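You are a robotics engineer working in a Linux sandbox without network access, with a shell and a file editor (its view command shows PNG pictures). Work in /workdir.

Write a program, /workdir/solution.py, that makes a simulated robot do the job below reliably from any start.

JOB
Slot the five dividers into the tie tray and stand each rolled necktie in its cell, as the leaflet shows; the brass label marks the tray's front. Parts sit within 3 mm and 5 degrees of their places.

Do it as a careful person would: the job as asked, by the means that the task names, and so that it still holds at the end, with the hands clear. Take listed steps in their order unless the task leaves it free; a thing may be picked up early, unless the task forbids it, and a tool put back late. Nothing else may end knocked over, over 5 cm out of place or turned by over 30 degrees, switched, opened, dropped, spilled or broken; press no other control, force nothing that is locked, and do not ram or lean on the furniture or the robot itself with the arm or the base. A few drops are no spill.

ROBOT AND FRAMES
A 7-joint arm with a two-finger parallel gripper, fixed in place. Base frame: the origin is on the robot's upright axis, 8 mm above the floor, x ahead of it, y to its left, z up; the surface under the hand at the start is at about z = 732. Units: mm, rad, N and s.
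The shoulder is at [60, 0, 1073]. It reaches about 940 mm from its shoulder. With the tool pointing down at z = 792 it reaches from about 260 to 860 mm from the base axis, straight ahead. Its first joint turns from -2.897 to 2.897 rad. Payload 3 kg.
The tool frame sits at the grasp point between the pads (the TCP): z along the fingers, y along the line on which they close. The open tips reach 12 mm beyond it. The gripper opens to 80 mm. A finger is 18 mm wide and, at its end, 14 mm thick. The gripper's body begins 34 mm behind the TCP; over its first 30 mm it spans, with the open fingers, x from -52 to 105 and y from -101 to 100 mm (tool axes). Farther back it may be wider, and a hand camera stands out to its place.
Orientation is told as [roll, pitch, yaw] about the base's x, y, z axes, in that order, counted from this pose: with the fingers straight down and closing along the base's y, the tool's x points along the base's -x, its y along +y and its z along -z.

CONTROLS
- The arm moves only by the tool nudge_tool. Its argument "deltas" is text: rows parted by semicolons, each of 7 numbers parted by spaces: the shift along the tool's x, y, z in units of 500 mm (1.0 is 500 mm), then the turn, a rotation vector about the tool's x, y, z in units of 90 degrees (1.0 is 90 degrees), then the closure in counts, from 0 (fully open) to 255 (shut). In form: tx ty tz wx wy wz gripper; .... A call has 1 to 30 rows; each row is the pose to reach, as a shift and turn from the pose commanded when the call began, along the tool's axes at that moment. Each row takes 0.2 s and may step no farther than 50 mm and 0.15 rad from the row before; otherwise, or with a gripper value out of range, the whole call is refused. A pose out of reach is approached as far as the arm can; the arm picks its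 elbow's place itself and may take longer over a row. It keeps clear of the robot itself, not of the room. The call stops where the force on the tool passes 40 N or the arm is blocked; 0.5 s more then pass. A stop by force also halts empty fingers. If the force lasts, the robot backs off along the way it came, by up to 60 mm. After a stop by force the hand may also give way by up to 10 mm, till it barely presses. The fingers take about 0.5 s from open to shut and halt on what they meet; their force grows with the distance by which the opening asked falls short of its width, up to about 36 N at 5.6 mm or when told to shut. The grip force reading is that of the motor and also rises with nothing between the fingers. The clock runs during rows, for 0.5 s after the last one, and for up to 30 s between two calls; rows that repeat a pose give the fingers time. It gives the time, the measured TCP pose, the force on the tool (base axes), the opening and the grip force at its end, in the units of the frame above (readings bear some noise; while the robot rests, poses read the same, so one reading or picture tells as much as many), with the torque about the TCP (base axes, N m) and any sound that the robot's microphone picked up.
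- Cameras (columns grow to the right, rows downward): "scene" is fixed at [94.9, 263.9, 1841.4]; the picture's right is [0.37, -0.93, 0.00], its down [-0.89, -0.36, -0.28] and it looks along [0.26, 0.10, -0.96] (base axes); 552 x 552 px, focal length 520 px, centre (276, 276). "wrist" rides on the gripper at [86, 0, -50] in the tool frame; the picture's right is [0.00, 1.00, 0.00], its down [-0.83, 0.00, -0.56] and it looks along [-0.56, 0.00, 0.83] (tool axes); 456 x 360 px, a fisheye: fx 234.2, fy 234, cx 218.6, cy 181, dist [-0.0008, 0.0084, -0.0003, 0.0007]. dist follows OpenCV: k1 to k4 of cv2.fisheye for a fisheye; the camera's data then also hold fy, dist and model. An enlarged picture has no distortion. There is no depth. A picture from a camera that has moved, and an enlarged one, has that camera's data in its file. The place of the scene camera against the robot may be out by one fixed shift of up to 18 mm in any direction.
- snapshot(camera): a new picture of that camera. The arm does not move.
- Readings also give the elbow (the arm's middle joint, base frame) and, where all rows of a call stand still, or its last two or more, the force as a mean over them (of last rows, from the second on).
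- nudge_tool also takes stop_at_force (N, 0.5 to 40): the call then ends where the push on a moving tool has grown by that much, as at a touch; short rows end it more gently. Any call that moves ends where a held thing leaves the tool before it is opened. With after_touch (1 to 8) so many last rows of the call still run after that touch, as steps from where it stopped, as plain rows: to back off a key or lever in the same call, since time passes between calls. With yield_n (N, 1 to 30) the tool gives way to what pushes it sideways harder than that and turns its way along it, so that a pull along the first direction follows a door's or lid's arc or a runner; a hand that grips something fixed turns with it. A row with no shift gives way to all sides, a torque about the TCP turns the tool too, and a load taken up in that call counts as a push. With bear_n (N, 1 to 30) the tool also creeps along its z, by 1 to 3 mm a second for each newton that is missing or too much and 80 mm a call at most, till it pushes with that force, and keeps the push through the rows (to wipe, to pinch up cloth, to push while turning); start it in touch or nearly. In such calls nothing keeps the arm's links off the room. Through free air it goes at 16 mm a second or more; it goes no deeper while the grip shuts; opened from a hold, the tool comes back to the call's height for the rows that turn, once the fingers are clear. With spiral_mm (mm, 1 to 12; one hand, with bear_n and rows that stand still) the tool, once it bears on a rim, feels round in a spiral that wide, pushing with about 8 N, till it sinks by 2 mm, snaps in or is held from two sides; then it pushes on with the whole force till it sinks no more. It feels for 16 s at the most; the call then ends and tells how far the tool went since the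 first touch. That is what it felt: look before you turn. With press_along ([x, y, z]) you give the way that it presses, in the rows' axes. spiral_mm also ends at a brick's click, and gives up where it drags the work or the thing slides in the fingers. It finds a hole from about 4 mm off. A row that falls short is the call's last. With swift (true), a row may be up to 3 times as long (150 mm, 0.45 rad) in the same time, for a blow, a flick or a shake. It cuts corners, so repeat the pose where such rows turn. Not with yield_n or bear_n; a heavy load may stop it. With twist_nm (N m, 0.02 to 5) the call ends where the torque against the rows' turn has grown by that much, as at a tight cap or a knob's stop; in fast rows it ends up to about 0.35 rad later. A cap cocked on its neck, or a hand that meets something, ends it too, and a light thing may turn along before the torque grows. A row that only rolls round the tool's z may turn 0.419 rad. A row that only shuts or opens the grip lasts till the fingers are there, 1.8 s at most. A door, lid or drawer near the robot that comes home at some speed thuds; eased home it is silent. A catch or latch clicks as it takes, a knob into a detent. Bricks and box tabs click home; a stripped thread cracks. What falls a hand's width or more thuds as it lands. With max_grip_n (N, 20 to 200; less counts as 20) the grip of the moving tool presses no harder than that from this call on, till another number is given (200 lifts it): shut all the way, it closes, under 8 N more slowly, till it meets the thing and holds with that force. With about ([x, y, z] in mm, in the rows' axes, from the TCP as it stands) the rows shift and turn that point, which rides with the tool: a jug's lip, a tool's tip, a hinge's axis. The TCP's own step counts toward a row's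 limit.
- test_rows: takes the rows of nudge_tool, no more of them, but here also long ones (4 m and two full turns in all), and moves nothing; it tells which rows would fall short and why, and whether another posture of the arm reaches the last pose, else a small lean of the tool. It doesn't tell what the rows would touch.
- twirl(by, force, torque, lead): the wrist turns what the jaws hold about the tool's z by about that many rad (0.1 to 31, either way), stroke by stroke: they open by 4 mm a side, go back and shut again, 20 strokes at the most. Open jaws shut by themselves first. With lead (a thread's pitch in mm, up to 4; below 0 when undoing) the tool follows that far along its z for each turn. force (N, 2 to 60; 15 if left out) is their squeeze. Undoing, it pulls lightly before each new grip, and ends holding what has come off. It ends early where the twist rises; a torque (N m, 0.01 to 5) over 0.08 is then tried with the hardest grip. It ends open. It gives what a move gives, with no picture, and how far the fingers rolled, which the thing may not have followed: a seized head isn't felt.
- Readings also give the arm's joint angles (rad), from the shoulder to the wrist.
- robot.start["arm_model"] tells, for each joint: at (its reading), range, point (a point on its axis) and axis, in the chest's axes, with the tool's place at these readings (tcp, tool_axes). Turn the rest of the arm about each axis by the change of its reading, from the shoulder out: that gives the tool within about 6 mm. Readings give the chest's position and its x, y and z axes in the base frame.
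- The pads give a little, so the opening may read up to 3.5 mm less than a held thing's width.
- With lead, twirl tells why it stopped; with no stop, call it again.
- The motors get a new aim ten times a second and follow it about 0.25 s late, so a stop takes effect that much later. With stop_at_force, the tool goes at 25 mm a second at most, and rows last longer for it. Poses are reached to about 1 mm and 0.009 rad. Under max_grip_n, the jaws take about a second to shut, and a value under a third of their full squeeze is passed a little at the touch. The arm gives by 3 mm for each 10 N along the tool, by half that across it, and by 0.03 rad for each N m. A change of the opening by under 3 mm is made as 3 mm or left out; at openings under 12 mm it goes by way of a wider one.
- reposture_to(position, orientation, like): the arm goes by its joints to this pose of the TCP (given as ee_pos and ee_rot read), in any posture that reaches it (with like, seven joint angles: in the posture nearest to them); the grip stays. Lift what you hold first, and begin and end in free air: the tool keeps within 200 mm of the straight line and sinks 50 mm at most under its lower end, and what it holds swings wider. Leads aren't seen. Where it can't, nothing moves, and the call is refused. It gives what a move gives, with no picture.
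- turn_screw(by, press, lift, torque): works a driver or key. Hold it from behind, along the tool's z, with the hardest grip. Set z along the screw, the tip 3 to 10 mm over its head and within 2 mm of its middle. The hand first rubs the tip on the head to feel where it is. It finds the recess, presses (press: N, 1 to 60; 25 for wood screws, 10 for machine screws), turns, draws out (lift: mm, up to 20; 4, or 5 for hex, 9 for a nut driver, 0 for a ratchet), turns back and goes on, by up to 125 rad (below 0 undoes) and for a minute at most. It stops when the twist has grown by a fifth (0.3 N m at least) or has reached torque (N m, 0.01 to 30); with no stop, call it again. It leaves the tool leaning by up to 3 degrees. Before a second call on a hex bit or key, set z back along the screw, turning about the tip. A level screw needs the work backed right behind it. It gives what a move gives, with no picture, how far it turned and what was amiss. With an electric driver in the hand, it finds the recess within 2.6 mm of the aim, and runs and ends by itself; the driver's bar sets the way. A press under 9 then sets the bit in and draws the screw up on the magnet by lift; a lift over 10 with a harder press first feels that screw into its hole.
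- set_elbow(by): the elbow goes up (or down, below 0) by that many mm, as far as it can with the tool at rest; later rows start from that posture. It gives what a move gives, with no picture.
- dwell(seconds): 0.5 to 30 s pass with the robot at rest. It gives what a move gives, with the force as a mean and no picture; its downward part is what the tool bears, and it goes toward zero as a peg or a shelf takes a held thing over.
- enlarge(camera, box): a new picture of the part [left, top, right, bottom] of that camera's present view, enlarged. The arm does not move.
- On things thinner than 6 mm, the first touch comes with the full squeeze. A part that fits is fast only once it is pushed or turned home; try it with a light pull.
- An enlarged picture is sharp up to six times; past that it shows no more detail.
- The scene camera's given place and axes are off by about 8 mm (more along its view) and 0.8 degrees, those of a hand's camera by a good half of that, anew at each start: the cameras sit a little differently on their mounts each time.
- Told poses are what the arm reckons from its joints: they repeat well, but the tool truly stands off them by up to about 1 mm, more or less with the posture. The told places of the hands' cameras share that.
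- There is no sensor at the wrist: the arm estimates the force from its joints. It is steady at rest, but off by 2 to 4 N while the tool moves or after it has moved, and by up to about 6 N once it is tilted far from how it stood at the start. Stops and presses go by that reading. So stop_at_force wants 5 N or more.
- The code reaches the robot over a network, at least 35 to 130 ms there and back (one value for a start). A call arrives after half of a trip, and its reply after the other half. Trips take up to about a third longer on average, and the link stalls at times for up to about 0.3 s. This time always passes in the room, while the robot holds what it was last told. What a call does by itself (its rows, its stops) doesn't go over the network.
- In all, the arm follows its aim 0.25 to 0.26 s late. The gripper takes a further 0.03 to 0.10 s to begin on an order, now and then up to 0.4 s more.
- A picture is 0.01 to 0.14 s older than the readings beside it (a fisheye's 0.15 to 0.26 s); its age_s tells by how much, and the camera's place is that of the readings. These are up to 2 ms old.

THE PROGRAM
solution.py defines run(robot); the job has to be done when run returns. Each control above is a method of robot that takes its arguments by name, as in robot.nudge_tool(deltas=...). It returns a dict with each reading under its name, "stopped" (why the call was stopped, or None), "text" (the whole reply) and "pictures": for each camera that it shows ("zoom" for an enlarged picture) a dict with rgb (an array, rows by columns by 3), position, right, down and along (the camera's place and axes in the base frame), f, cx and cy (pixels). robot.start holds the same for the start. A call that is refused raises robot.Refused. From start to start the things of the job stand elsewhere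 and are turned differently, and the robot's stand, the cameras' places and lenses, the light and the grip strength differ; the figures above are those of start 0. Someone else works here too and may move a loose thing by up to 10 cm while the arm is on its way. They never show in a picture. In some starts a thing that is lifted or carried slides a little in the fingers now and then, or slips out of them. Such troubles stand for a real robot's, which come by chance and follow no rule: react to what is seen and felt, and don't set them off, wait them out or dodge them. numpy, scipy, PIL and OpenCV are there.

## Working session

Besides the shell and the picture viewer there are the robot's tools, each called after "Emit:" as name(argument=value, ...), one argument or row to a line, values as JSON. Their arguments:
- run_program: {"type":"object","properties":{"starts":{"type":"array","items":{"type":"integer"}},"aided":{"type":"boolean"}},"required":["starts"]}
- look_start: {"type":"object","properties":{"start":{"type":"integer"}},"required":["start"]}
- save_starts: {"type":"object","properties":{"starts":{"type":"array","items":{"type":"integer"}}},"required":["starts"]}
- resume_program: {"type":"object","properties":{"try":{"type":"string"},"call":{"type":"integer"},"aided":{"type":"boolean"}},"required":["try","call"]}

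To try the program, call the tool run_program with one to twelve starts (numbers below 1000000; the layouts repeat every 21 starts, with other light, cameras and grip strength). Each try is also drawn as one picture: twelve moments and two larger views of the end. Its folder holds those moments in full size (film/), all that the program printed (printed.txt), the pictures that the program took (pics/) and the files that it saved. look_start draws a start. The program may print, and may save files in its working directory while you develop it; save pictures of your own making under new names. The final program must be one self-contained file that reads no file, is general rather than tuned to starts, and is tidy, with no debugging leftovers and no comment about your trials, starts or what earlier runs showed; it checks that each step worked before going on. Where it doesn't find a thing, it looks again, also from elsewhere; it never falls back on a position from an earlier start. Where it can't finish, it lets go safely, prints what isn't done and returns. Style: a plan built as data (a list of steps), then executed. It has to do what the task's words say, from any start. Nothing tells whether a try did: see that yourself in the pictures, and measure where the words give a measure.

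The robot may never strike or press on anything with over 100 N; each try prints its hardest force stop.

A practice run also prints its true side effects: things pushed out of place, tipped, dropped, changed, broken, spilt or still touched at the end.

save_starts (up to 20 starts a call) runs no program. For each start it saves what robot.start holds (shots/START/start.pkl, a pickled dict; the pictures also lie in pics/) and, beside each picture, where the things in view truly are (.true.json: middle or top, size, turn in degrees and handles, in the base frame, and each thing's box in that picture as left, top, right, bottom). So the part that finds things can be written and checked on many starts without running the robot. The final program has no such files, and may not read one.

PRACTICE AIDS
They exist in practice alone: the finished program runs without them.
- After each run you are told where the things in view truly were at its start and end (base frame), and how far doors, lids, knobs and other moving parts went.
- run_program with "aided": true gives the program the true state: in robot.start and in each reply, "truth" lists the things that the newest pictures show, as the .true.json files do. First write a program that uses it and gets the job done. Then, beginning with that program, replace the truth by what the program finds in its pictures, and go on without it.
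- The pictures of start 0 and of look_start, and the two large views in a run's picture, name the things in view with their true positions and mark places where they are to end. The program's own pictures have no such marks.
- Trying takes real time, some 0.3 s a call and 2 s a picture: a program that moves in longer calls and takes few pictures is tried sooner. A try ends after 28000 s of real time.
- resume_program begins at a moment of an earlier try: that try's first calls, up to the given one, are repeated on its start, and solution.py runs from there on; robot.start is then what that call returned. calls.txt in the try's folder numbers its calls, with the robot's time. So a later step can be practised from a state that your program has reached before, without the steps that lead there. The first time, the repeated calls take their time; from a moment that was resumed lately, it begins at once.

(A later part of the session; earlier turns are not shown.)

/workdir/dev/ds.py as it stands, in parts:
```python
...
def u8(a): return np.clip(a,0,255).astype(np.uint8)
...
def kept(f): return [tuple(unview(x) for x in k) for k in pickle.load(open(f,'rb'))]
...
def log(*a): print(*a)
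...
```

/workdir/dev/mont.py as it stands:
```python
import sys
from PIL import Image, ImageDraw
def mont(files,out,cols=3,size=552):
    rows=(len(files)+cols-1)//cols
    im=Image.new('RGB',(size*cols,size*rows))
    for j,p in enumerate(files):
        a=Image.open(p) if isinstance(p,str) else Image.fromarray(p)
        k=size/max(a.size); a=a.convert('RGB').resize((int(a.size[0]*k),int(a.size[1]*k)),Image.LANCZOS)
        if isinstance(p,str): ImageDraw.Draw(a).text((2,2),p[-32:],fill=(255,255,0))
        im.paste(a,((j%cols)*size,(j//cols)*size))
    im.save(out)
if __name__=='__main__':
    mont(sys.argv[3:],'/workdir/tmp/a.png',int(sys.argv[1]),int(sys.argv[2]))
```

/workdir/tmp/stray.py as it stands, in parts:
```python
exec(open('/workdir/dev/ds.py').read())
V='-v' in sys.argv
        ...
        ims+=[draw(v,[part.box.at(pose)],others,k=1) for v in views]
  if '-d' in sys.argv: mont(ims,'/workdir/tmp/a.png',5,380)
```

Emit:
run_program(
  starts=[13,14,16,17,18,19],
  aided=true,
)

```text
start 13: the program ran to its end; ended at 401 s after 335 calls; force stops 0; side effects: none; picture: runs/020_start13/film.png
truly, at the start (base frame, mm): tie tray middle [487.0, 437.0, 769.0], turned -50.0 degrees; long divider middle [383.0, 750.0, 772.0], turned -62.0 degrees; long divider middle [426.0, 772.0, 772.0], turned -62.0 degrees; short divider middle [255.0, 683.0, 772.0], turned -62.0 degrees; short divider middle [298.0, 706.0, 772.0], turned -62.0 degrees; short divider middle [340.0, 728.0, 772.0], turned -62.0 degrees; rolled necktie middle [786.0, 123.0, 780.0], turned 64.0 degrees; rolled necktie middle [541.0, 235.0, 780.0], turned 22.0 degrees; rolled necktie middle [671.0, 266.0, 780.0], turned -157.0 degrees; rolled necktie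 middle [379.0, 301.0, 780.0], turned -49.0 degrees; rolled necktie middle [801.0, 1.0, 780.0], turned -87.0 degrees; rolled necktie middle [782.0, 353.0, 780.0], turned 124.0 degrees; rolled necktie middle [642.0, 173.0, 780.0], turned 129.0 degrees; rolled necktie middle [657.0, 502.0, 780.0], turned 115.0 degrees; rolled necktie middle [734.0, 189.0, 780.0], turned 96.0 degrees; rolled necktie middle [668.0, 80.0, 780.0], turned 92.0 degrees
truly, at the end (base frame, mm): tie tray middle [486.0, 437.0, 769.0], turned -50.0 degrees; long divider middle [512.0, 459.0, 772.0], turned -50.0 degrees; long divider middle [460.0, 415.0, 772.0], turned -50.0 degrees; short divider middle [530.0, 385.0, 772.0], turned -139.0 degrees; short divider middle [486.0, 437.0, 772.0], turned -140.0 degrees; short divider middle [442.0, 489.0, 772.0], turned -140.0 degrees; rolled necktie middle [786.0, 123.0, 780.0], turned 64.0 degrees; rolled necktie middle [541.0, 235.0, 780.0], turned 22.0 degrees; rolled necktie middle [671.0, 266.0, 780.0], turned -157.0 degrees; rolled necktie middle [379.0, 301.0, 780.0], turned -49.0 degrees; rolled necktie middle [801.0, 1.0, 780.0], turned -87.0 degrees; rolled necktie middle [782.0, 353.0, 780.0], turned 124.0 degrees; rolled necktie middle [642.0, 173.0, 780.0], turned 129.0 degrees; rolled necktie middle [657.0, 502.0, 780.0], turned 115.0 degrees; rolled necktie middle [734.0, 189.0, 780.0], turned 96.0 degrees; rolled necktie middle [668.0, 80.0, 780.0], turned 92.0 degrees
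slot in the left short divider: the hand was stopped (INJECTED)
slot in the middle short divider: the hand was stopped (INJECTED)
Done.

start 14: the program ran to its end; ended at 616 s after 483 calls; force stops 0; side effects: none; picture: runs/020_start14/film.png
truly, at the start (base frame, mm): tie tray middle [518.0, 280.0, 749.0], turned -50.0 degrees; long divider middle [321.0, 584.0, 752.0], turned -40.0 degrees; long divider middle [352.0, 621.0, 752.0], turned -40.0 degrees; short divider middle [229.0, 473.0, 752.0], turned -40.0 degrees; short divider middle [260.0, 510.0, 752.0], turned -40.0 degrees; short divider middle [290.0, 547.0, 752.0], turned -40.0 degrees; rolled necktie middle [784.0, 152.0, 760.0], turned -176.0 degrees; rolled necktie middle [768.0, -70.0, 760.0], turned -91.0 degrees; rolled necktie middle [634.0, 113.0, 760.0], turned -156.0 degrees; rolled necktie middle [450.0, 111.0, 760.0], turned 146.0 degrees; rolled necktie middle [633.0, -11.0, 760.0], turned 139.0 degrees; rolled necktie middle [880.0, 26.0, 760.0], turned 31.0 degrees; rolled necktie middle [579.0, 53.0, 760.0], turned 162.0 degrees; rolled necktie middle [943.0, 158.0, 760.0], turned 51.0 degrees; rolled necktie middle [660.0, -97.0, 760.0], turned -127.0 degrees; rolled necktie middle [680.0, 368.0, 760.0], turned -53.0 degrees
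truly, at the end (base frame, mm): tie tray middle [514.0, 283.0, 749.0], turned -50.0 degrees; long divider middle [541.0, 306.0, 752.0], turned -50.0 degrees; long divider middle [489.0, 262.0, 752.0], turned -50.0 degrees; short divider middle [559.0, 232.0, 752.0], turned -140.0 degrees; short divider middle [515.0, 284.0, 752.0], turned -140.0 degrees; short divider middle [471.0, 336.0, 752.0], turned -140.0 degrees; rolled necktie middle [784.0, 152.0, 760.0], turned -176.0 degrees; rolled necktie middle [768.0, -70.0, 760.0], turned -91.0 degrees; rolled necktie middle [634.0, 113.0, 760.0], turned -156.0 degrees; rolled necktie middle [450.0, 111.0, 760.0], turned 146.0 degrees; rolled necktie middle [633.0, -11.0, 760.0], turned 139.0 degrees; rolled necktie middle [880.0, 26.0, 760.0], turned 31.0 degrees; rolled necktie middle [579.0, 53.0, 760.0], turned 162.0 degrees; rolled necktie middle [943.0, 158.0, 760.0], turned 51.0 degrees; rolled necktie middle [660.0, -97.0, 760.0], turned -127.0 degrees; rolled necktie middle [680.0, 368.0, 760.0], turned -53.0 degrees
slot in the back long divider: the arm was stopped on its way (INJECTED)
slot in the front long divider: the hand was stopped (INJECTED)
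slot in the left short divider: the left short divider has slid in the fingers
slot in the left short divider: the left short divider is not between the fingers
Done.

start 16: the program ran to its end; ended at 541 s after 395 calls; force stops 1, the hardest at 73 N; side effects: none; picture: runs/020_start16/film.png
truly, at the start (base frame, mm): tie tray middle [605.0, -108.0, 767.0], turned -130.0 degrees; long divider middle [895.0, 57.0, 770.0], turned -148.0 degrees; long divider middle [920.0, 16.0, 770.0], turned -148.0 degrees; short divider middle [819.0, 179.0, 770.0], turned -148.0 degrees; short divider middle [844.0, 138.0, 770.0], turned -148.0 degrees; short divider middle [869.0, 98.0, 770.0], turned -148.0 degrees; rolled necktie middle [493.0, -399.0, 778.0], turned 10.0 degrees; rolled necktie middle [229.0, -400.0, 778.0], turned 38.0 degrees; rolled necktie middle [718.0, -216.0, 778.0], turned -52.0 degrees; rolled necktie middle [533.0, -307.0, 778.0], turned 20.0 degrees; rolled necktie middle [367.0, -178.0, 778.0], turned -147.0 degrees; rolled necktie middle [380.0, -517.0, 778.0], turned -128.0 degrees; rolled necktie middle [429.0, -227.0, 778.0], turned -125.0 degrees; rolled necktie middle [653.0, -307.0, 778.0], turned -157.0 degrees; rolled necktie middle [365.0, -377.0, 778.0], turned 109.0 degrees; rolled necktie middle [655.0, -546.0, 778.0], turned 159.0 degrees
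truly, at the end (base frame, mm): tie tray middle [603.0, -108.0, 767.0], turned -130.0 degrees; long divider middle [630.0, -131.0, 770.0], turned -130.0 degrees; long divider middle [638.0, -70.0, 788.0], turned -40.0 degrees; short divider middle [788.0, 231.0, 770.0], turned -148.0 degrees; short divider middle [813.0, 190.0, 770.0], turned -148.0 degrees; short divider middle [839.0, 149.0, 770.0], turned -148.0 degrees; rolled necktie middle [493.0, -399.0, 778.0], turned 10.0 degrees; rolled necktie middle [229.0, -400.0, 778.0], turned 38.0 degrees; rolled necktie middle [718.0, -216.0, 778.0], turned -52.0 degrees; rolled necktie middle [533.0, -307.0, 778.0], turned 20.0 degrees; rolled necktie middle [367.0, -178.0, 778.0], turned -147.0 degrees; rolled necktie middle [380.0, -517.0, 778.0], turned -128.0 degrees; rolled necktie middle [429.0, -227.0, 778.0], turned -125.0 degrees; rolled necktie middle [653.0, -307.0, 778.0], turned -157.0 degrees; rolled necktie middle [365.0, -377.0, 778.0], turned 109.0 degrees; rolled necktie middle [655.0, -546.0, 778.0], turned 159.0 degrees
slot in the back long divider: the arm was stopped on its way (INJECTED)
slot in the front long divider: the arm was stopped on its way (INJECTED)
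slot in the front long divider: the front long divider is not between the fingers
slot in the front long divider: the front long divider is not between the fingers
Not done: slot in the front long divider; slot in the left short divider; slot in the middle short divider; put the rack back; slot in the right short divider

start 17: the program ran to its end; ended at 422 s after 336 calls; force stops 0; side effects: none; picture: runs/020_start17/film.png
truly, at the start (base frame, mm): tie tray middle [420.0, 483.0, 760.0], turned 49.0 degrees; long divider middle [170.0, 710.0, 763.0], turned -53.0 degrees; long divider middle [208.0, 739.0, 763.0], turned -53.0 degrees; short divider middle [55.0, 623.0, 763.0], turned -53.0 degrees; short divider middle [93.0, 652.0, 763.0], turned -53.0 degrees; short divider middle [131.0, 681.0, 763.0], turned -53.0 degrees; rolled necktie middle [571.0, 62.0, 771.0], turned 14.0 degrees; rolled necktie middle [673.0, -10.0, 771.0], turned 2.0 degrees; rolled necktie middle [650.0, 160.0, 771.0], turned 77.0 degrees; rolled necktie middle [407.0, 186.0, 771.0], turned -34.0 degrees; rolled necktie middle [807.0, 249.0, 771.0], turned 72.0 degrees; rolled necktie middle [516.0, 328.0, 771.0], turned -32.0 degrees; rolled necktie middle [520.0, 131.0, 771.0], turned 122.0 degrees; rolled necktie middle [661.0, 396.0, 771.0], turned -38.0 degrees; rolled necktie middle [779.0, 128.0, 771.0], turned -28.0 degrees; rolled necktie middle [644.0, 275.0, 771.0], turned -102.0 degrees
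truly, at the end (base frame, mm): tie tray middle [421.0, 481.0, 760.0], turned 49.0 degrees; long divider middle [394.0, 504.0, 763.0], turned -131.0 degrees; long divider middle [407.0, 466.0, 781.0], turned -41.0 degrees; short divider middle [55.0, 623.0, 763.0], turned -53.0 degrees; short divider middle [93.0, 652.0, 763.0], turned -53.0 degrees; short divider middle [132.0, 681.0, 763.0], turned -53.0 degrees; rolled necktie middle [571.0, 62.0, 771.0], turned 14.0 degrees; rolled necktie middle [673.0, -10.0, 771.0], turned 2.0 degrees; rolled necktie middle [650.0, 160.0, 771.0], turned 77.0 degrees; rolled necktie middle [407.0, 186.0, 771.0], turned -34.0 degrees; rolled necktie middle [807.0, 249.0, 771.0], turned 72.0 degrees; rolled necktie middle [516.0, 328.0, 771.0], turned -32.0 degrees; rolled necktie middle [520.0, 131.0, 771.0], turned 122.0 degrees; rolled necktie middle [661.0, 396.0, 771.0], turned -38.0 degrees; rolled necktie middle [779.0, 128.0, 771.0], turned -28.0 degrees; rolled necktie middle [644.0, 275.0, 771.0], turned -102.0 degrees
slot in the front long divider: the arm was stopped on its way (INJECTED)
slot in the front long divider: the front long divider is not between the fingers
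slot in the front long divider: the front long divider is not between the fingers
Not done: slot in the front long divider; slot in the left short divider; slot in the middle short divider; put the rack back; slot in the right short divider

start 18: the program ran to its end; ended at 514 s after 414 calls; force stops 0; side effects: none; picture: runs/020_start18/film.png
truly, at the start (base frame, mm): tie tray middle [468.0, 470.0, 751.0], turned -52.0 degrees; long divider middle [313.0, 768.0, 754.0], turned -32.0 degrees; long divider middle [339.0, 808.0, 754.0], turned -32.0 degrees; short divider middle [236.0, 646.0, 754.0], turned -32.0 degrees; short divider middle [262.0, 687.0, 754.0], turned -32.0 degrees; short divider middle [287.0, 727.0, 754.0], turned -32.0 degrees; rolled necktie middle [690.0, 238.0, 762.0], turned -49.0 degrees; rolled necktie middle [696.0, 8.0, 762.0], turned 61.0 degrees; rolled necktie middle [853.0, 336.0, 762.0], turned -17.0 degrees; rolled necktie middle [521.0, 149.0, 762.0], turned -118.0 degrees; rolled necktie middle [631.0, 160.0, 762.0], turned -29.0 degrees; rolled necktie middle [894.0, 241.0, 762.0], turned 138.0 degrees; rolled necktie middle [593.0, 78.0, 762.0], turned 99.0 degrees; rolled necktie middle [640.0, 522.0, 762.0], turned -74.0 degrees; rolled necktie middle [362.0, 278.0, 762.0], turned -86.0 degrees; rolled necktie middle [620.0, 313.0, 762.0], turned -143.0 degrees
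truly, at the end (base frame, mm): tie tray middle [468.0, 467.0, 751.0], turned -52.0 degrees; long divider middle [496.0, 488.0, 754.0], turned -52.0 degrees; long divider middle [442.0, 447.0, 754.0], turned -52.0 degrees; short divider middle [203.0, 595.0, 754.0], turned -32.0 degrees; short divider middle [229.0, 636.0, 754.0], turned -32.0 degrees; short divider middle [477.0, 457.0, 770.0], turned -142.0 degrees; rolled necktie middle [690.0, 238.0, 762.0], turned -49.0 degrees; rolled necktie middle [696.0, 8.0, 762.0], turned 61.0 degrees; rolled necktie middle [853.0, 336.0, 762.0], turned -17.0 degrees; rolled necktie middle [521.0, 149.0, 762.0], turned -118.0 degrees; rolled necktie middle [631.0, 160.0, 762.0], turned -29.0 degrees; rolled necktie middle [894.0, 241.0, 762.0], turned 138.0 degrees; rolled necktie middle [593.0, 78.0, 762.0], turned 99.0 degrees; rolled necktie middle [640.0, 522.0, 762.0], turned -74.0 degrees; rolled necktie middle [362.0, 278.0, 762.0], turned -86.0 degrees; rolled necktie middle [620.0, 313.0, 762.0], turned -143.0 degrees
slot in the back long divider: the arm was stopped on its way (INJECTED)
slot in the left short divider: the hand was stopped (stopped in row 10: the held thing left the tool; the 
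slot in the left short divider: the hand was stopped (stopped in row 25: the force on the tool changed by a
slot in the left short divider: the hand was stopped (stopped in row 19: the force on the tool changed by a
Not done: slot in the left short divider; slot in the middle short divider; put the rack back; slot in the right short divider

start 19: the program ran to its end; ended at 416 s after 341 calls; force stops 0; side effects: none; picture: runs/020_start19/film.png
truly, at the start (base frame, mm): tie tray middle [420.0, 404.0, 762.0], turned -44.0 degrees; long divider middle [226.0, 688.0, 765.0], turned -35.0 degrees; long divider middle [254.0, 727.0, 765.0], turned -35.0 degrees; short divider middle [144.0, 570.0, 765.0], turned -35.0 degrees; short divider middle [171.0, 609.0, 765.0], turned -35.0 degrees; short divider middle [199.0, 649.0, 765.0], turned -35.0 degrees; rolled necktie middle [667.0, 377.0, 773.0], turned 40.0 degrees; rolled necktie middle [608.0, 36.0, 773.0], turned 6.0 degrees; rolled necktie middle [776.0, 337.0, 773.0], turned 166.0 degrees; rolled necktie middle [452.0, 103.0, 773.0], turned 44.0 degrees; rolled necktie middle [693.0, -99.0, 773.0], turned -23.0 degrees; rolled necktie middle [834.0, 175.0, 773.0], turned -136.0 degrees; rolled necktie middle [661.0, 166.0, 773.0], turned -44.0 degrees; rolled necktie middle [575.0, 183.0, 773.0], turned 46.0 degrees; rolled necktie middle [489.0, 201.0, 773.0], turned -37.0 degrees; rolled necktie middle [742.0, 225.0, 773.0], turned 140.0 degrees
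truly, at the end (base frame, mm): tie tray middle [419.0, 402.0, 762.0], turned -45.0 degrees; long divider middle [444.0, 427.0, 765.0], turned -44.0 degrees; long divider middle [434.0, 389.0, 783.0], turned 45.0 degrees; short divider middle [143.0, 569.0, 765.0], turned -35.0 degrees; short divider middle [170.0, 608.0, 765.0], turned -35.0 degrees; short divider middle [198.0, 647.0, 765.0], turned -35.0 degrees; rolled necktie middle [667.0, 377.0, 773.0], turned 40.0 degrees; rolled necktie middle [608.0, 36.0, 773.0], turned 6.0 degrees; rolled necktie middle [776.0, 337.0, 773.0], turned 166.0 degrees; rolled necktie middle [452.0, 103.0, 773.0], turned 44.0 degrees; rolled necktie middle [693.0, -99.0, 773.0], turned -23.0 degrees; rolled necktie middle [834.0, 175.0, 773.0], turned -136.0 degrees; rolled necktie middle [661.0, 166.0, 773.0], turned -44.0 degrees; rolled necktie middle [575.0, 183.0, 773.0], turned 46.0 degrees; rolled necktie middle [489.0, 201.0, 773.0], turned -37.0 degrees; rolled necktie middle [742.0, 225.0, 773.0], turned 140.0 degrees
slot in the front long divider: the arm was stopped on its way (INJECTED)
slot in the front long divider: the front long divider is not between the fingers
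slot in the front long divider: the front long divider is not between the fingers
Not done: slot in the front long divider; slot in the left short divider; slot in the middle short divider; put the rack back; slot in the right short divider
```

```bash
cd /workdir && cat > tmp/lg.sh <<'E'
#!/bin/bash
# lg.sh RUN from to
awk -v a=${2:-0} -v b=${3:-99999} '{n=substr($1,2)+0; if(n>=a&&n<=b) print}' /workdir/runs/$1/log.txt | grep -v -E "TINT|  tie |guess|no tie|sight tray|sight rack|elbow|notches|find |label|calib${4:+|$4}" | sed -E 's/ +/ /g' | cut -c1-170
E
chmod +x tmp/lg.sh; tmp/lg.sh 020_start17 88 260; cat > tmp/e4.py <<'E'
exec(open('/workdir/dev/ds.py').read())
K=[k for k in kept(f'/workdir/runs/{sys.argv[1]}/data.pkl') if k[0]==sys.argv[2]][int(sys.argv[3]):int(sys.argv[4])]
ims=[]
for k in K:
    im=u8(k[1].rgb).copy(); cv2.putText(im,str(k[1].call),(5,35),0,1.2,(255,255,255),2); ims.append(im)
mont(ims,'/workdir/tmp/a.png',5,320)
E
python3 tmp/e4.py 020_start17 tip 0 13
```

```text
[92] held front long divider 4.0 ERR[ 0.7 -0.4 -0.4] -0.1 tilt 0
[95] !! nudge_tool [341.2, 576.7, 848.6] [-0.2, 0.8, 0.5] INJECTED 
[95] TROUBLE the arm was stopped on its way (INJECTED)
[96] LOST front long divider [341.2 576.7 848.6]
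[121] stray front long divider 5 0.79 [304.7 667.9 763.5 64.6 -62.8 -57.2] ERR[-0. -0.9 0.8] -0.3 tilt 82
[136] stray front long divider 5 0.88 [304.7 667.9 762.6 62.7 -61.3 -58.4] ERR[ 0.1 -0.8 0.6] -0.3 tilt 82
[156] fallen grip 32 [24.3 7. 16. 90. -0. 0. ] [16.67]
[164] held front long divider 31.3 ERR[ 0.2 -0.8 0.6] -0.3 tilt 83
[204] end 0.56 [-0.2 -3.8 0. 0. 0. 0. ] ERR[ 4.6 5.5 13.6] -0.2 tilt 90
[206] end 0.56 [-0. -3.5 0. 0. 0. 0. ] ERR[ 4.6 5.5 13.6] -0.2 tilt 90
[208] end 0.57 [ 0. -3.5 0. 0. 0. 0. ] ERR[ 4.6 5.5 13.6] -0.2 tilt 90
[210] TROUBLE the front long divider is not between the fingers
[235] stray front long divider 5 0.81 [418.6 478.6 781.9 85.3 -32. -32.1] ERR[ 0.1 -0.5 1.1] -0.0 tilt 90
[250] stray front long divider 5 0.85 [418.6 478.6 781.6 85.7 -32.1 -32. ] ERR[ 0.1 -0.4 0.6] 0.0 tilt 90
```

View /workdir/tmp/a.png

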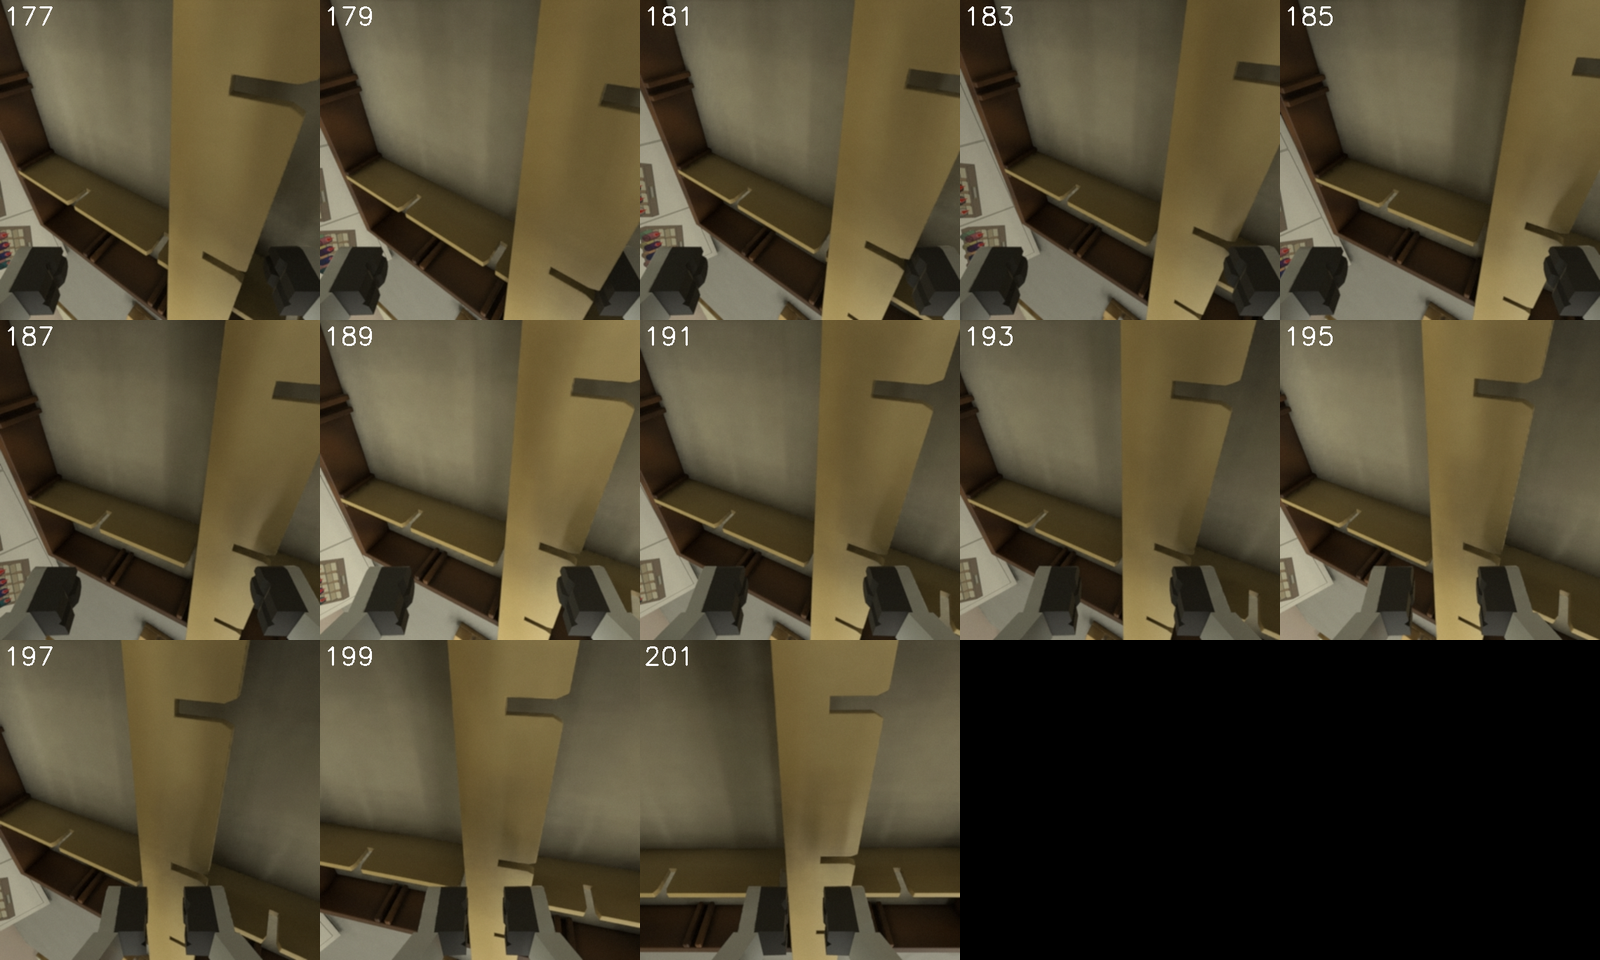

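```bash
cd /workdir && cat > tmp/e5.py <<'E'
exec(open('/workdir/dev/ds.py').read())
K=[k for k in kept(f'/workdir/runs/020_start19/data.pkl') if k[0]=='tip']
n=len(K[0][1].rgb); print(n)
ims=[cv2.resize(u8(K[i][1].rgb*1.5)[int(n*.65):,int(n*a):int(n*(a+.35))],(520,520),interpolation=cv2.INTER_CUBIC) for i,a in ((0,0),(1,.65),(2,.65))]
mont(ims,'/workdir/tmp/a.png',3,520)
E
python3 tmp/e5.py; tmp/lg.sh 020_start18 200 420 "check end|slid"; echo; tmp/lg.sh 020_start14 280 400; grep -h "check end" runs/020_start1[34]/log.txt | cut -d' ' -f4- | tr '\n' ';'; grep '!!' runs/020_start16/log.txt | cut -c1-150
```

```text
456
[207] end 0.55 [-0.8 -1.2 0. 0. -0. -0. ] ERR[ 0.3 -0.5 -0.7] -0.4 tilt 0
[212] held front long divider 4.1 ERR[ 0.3 0.4 -0.7] -0.4 tilt 0
[233] == slot in the left short divider
[238] end 0.7 [-1. -0.8 0. -0. -0. 0. ] ERR[ 0.1 -0.3 -0.7] -0.5 tilt 0
[243] held left short divider 3.5 ERR[ 1. 0.5 -0.7] -0.5 tilt 0
[244] !! nudge_tool [270.2, 667.0, 833.6] [0.1, 0.5, 1.1] stopped in row 10: the held thing left the tool; the commanded pose is 
[244] TROUBLE the hand was stopped (stopped in row 10: the held thing left the tool; the commanded pose is now the measured one)
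[245] LOST left short divider [270.2 667.1 833.4]
[270] stray left short divider 5 0.56 [273.7 665.2 738.4 0.1 -0.1 -32.5] ERR[0.7 0.2 0.4] -0.5 tilt 0
[286] stray left short divider 5 0.7 [273.7 665.1 737.9 -0. -0. 147.5] ERR[ 0.7 0.1 -0.1] -0.5 tilt 0
[307] fallen grip 4 [ 0. 0. 26. 180. -0. 0.] [10.79]
[315] held left short divider 4.1 ERR[ 0.6 -0.1 -0.1] -0.3 tilt 0
[324] end 0.66 [-5.2 -1.8 0. -0. -0. 0. ] ERR[-3.1 -3.2 15.3] 0.1 tilt 0
[326] end 0.63 [ 3.2 -1.5 0. -0. -0. 0. ] ERR[-0.5 -1.2 15.3] 0.1 tilt 0
[328] end 0.64 [ 1.2 -1.5 0. -0. -0. 0. ] ERR[ 0.5 -0.4 15.3] 0.1 tilt 0
[332] held left short divider 2.7 ERR[ 0.3 -0.2 15.3] 0.1 tilt 2
[340] !! nudge_tool [421.3, 504.9, 802.8] [-1.2, 0.3, 2.6] stopped in row 25: the force on the tool changed by as much as was ask 
[340] TROUBLE the hand was stopped (stopped in row 25: the force on the tool changed by as much as was asked; the commanded pose now lies on the row's line, as far along 
[388] end 0.66 [-5. -1.5 0. 0. 0. -0. ] ERR[-3. -3.2 15.3] 0.1 tilt 0
[390] end 0.64 [ 3. -1.7 0. 0. 0. -0. ] ERR[-0.7 -1.4 15.3] 0.1 tilt 0
[392] end 0.65 [ 1.2 -1.5 0. 0. 0. -0. ] ERR[ 0.3 -0.6 15.3] 0.1 tilt 0
[396] held left short divider 2.7 ERR[ 0.3 -0.6 15.3] 0.1 tilt 2
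[404] !! nudge_tool [421.9, 504.5, 804.1] [-1.0, -0.7, 3.2] stopped in row 19: the force on the tool changed by as much as was ask 
[404] TROUBLE the hand was stopped (stopped in row 19: the force on the tool changed by as much as was asked; the commanded pose now lies on the row's line, as far along 

[281] slid? 0.0 0.96
[282] slid? 0.0 0.98
[289] check end 0.64 [-0. 0.5]
[290] check end 0.8 [0. 0.]
[290] == slot in the left short divider
[295] end 0.59 [-0.5 3.5 0. 0. 0. -0. ] ERR[ 0.7 1. -1.7] 0.5 tilt 8
[300] held left short divider 3.6 ERR[-0.5 -0.3 -1.7] -0.4 tilt 0
[305] slid? 2.5 0.61
[305] TROUBLE the left short divider has slid in the fingers
[309] !! nudge_tool [475.1, 318.2, 885.7] [0.3, -1.1, 0.5] INJECTED 
[349] end 0.48 [-5.5 4. 0. 0. -0. -0. ] -
[351] end 0.49 [-2.5 4.5 0. 0. -0. -0. ] -
[353] end 0.47 [-1.3 4.2 0. 0. -0. -0. ] -
[355] TROUBLE the left short divider is not between the fingers
[380] stray left short divider 5 0.58 [477.8 336.4 766.9 -16.5 -5.9 39.7] ERR[-0.2 6. 30.2] -0.0 tilt 0
[396] stray left short divider 5 0.69 [475.2 334. 735. -0.1 -0.1 39.9] ERR[ 0.2 0. -1. ] -0.1 tilt 0
0.65 [-0.2 -0. ];0.73 [-0.  0.];0.57 [-0.2  0.2];0.85 [ 0.2 -0.3];0.71 [-0.5 -0.5];0.82 [0.5 0. ];0.58 [-0.5  0. ];0.82 [ 0.3 -0.5];0.64 [-0.   0.5];0.8 [0. 0.];0.82 [ 0.  -0.8];0.71 [-0.2  0.2];0.74 [-0.2 -0.5];0.77 [0.3 0.3];[62] !! nudge_tool [852.2, 31.3, 779.9] [-1.1, 1.7, 1.4] stopped in row 2: the force on the tool passed its limit at 73 N (the  
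[67] !! nudge_tool [607.1, -164.8, 862.6] [1.9, -0.5, -0.2] INJECTED 
[204] !! nudge_tool [554.9, -122.0, 863.3] [2.0, 1.3, 0.1] INJECTED 
```

View /workdir/tmp/a.png

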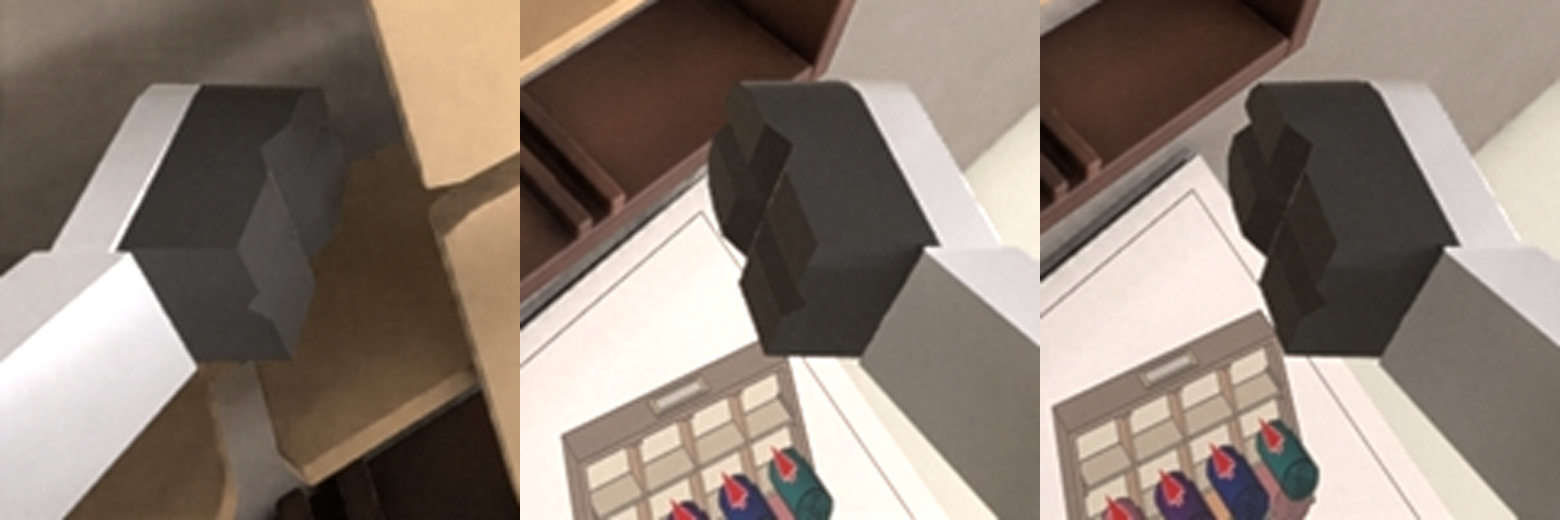

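```bash
cd /workdir && awk '{n=substr($1,2)+0; if(n>=55&&n<=66) print}' runs/020_start16/log.txt | cut -c1-200; sed -n 60,64p runs/020_start16/calls.txt | cut -c1-420; grep -h "passed its limit" runs/0*/log.txt | cut -c1-140; grep -l "passed its limit" runs/0*/log.txt; ls runs/020_start14/pics | sed -n '1,3p'; ls runs/020_start14/pics | wc -l; sed -n 297,306p runs/020_start14/calls.txt | cut -c1-120; cat runs/020_*/log.txt | grep "slid?" | awk '{print $3, int($4*10)/10}' | sort | uniq -c | tr '\n' ';'
```

```text
[57] sight rack 0.64 0.54 [-0.5  0.1  0.   0.   0.   0.1] -
[59] end 0.5 [-0.8  0.8 -0.   0.   0.  -0. ] ERR[ 1.2  1.1 -1.2] -0.2 tilt 0
[62] !! nudge_tool [852.2, 31.3, 779.9] [-1.1, 1.7, 1.4] stopped in row 2: the force on the tool passed its limit at 73 N (the  
[64] held back long divider 4.1 ERR[ 1.   1.3 -1.2] -0.3 tilt 0
60 67.6 s nudge_tool
61 69.8 s nudge_tool
62 70.9 s nudge_tool
63 71.0 s enlarge
64 71.1 s enlarge
[193] TROUBLE the hand was stopped (stopped in row 11: the force on the tool passed its limit at 40 N (the readings are from after the stop)
[519] TROUBLE the hand was stopped (stopped in row 11: the force on the tool passed its limit at 40 N (the readings are from after the stop)
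[62] !! nudge_tool [852.2, 31.3, 779.9] [-1.1, 1.7, 1.4] stopped in row 2: the force on the tool passed its limit at 73 N (the  
runs/018_start4/log.txt
runs/018_start5/log.txt
runs/020_start16/log.txt
000_scene.json
000_scene.png
000_wrist.json
464
297 387.6 s nudge_tool
298 389.0 s nudge_tool
299 389.1 s enlarge
300 389.3 s enlarge
301 391.9 s nudge_tool
302 392.0 s test_rows
303 396.2 s nudge_tool
304 396.4 s enlarge
305 396.6 s enlarge
306 397.8 s nudge_tool
      2 -0.5 0.8;      1 -0.5 0.9;      1 0.0 0.6;      4 0.0 0.7;      1 0.0 0.8;     33 0.0 0.9;      1 0.5 0.6;      1 0.5 0.7;      6 0.5 0.8;      2 0.5 0.9;      1 1.0 0.5;      1 1.0 0.8;      1 1.0 0.9;      1 2.0 0.6;      1 2.5 0.6;
```

```bash
cd /workdir && n=$(head -299 runs/020_start14/calls.txt | grep -c enlarge); echo $n; ls runs/020_start14/pics/*.png | sed -n "$((n+2)),$((n+5))p" > tmp/l.txt; cat tmp/l.txt; grep "slid? 2.0" runs/020_*/log.txt; python3 dev/mont.py 4 400 $(cat tmp/l.txt)
```

```text
139
runs/020_start14/pics/336_zoom.png
runs/020_start14/pics/337_zoom.png
runs/020_start14/pics/342_zoom.png
runs/020_start14/pics/343_zoom.png
runs/020_start14/log.txt:[467]   slid? 2.0 0.67
```

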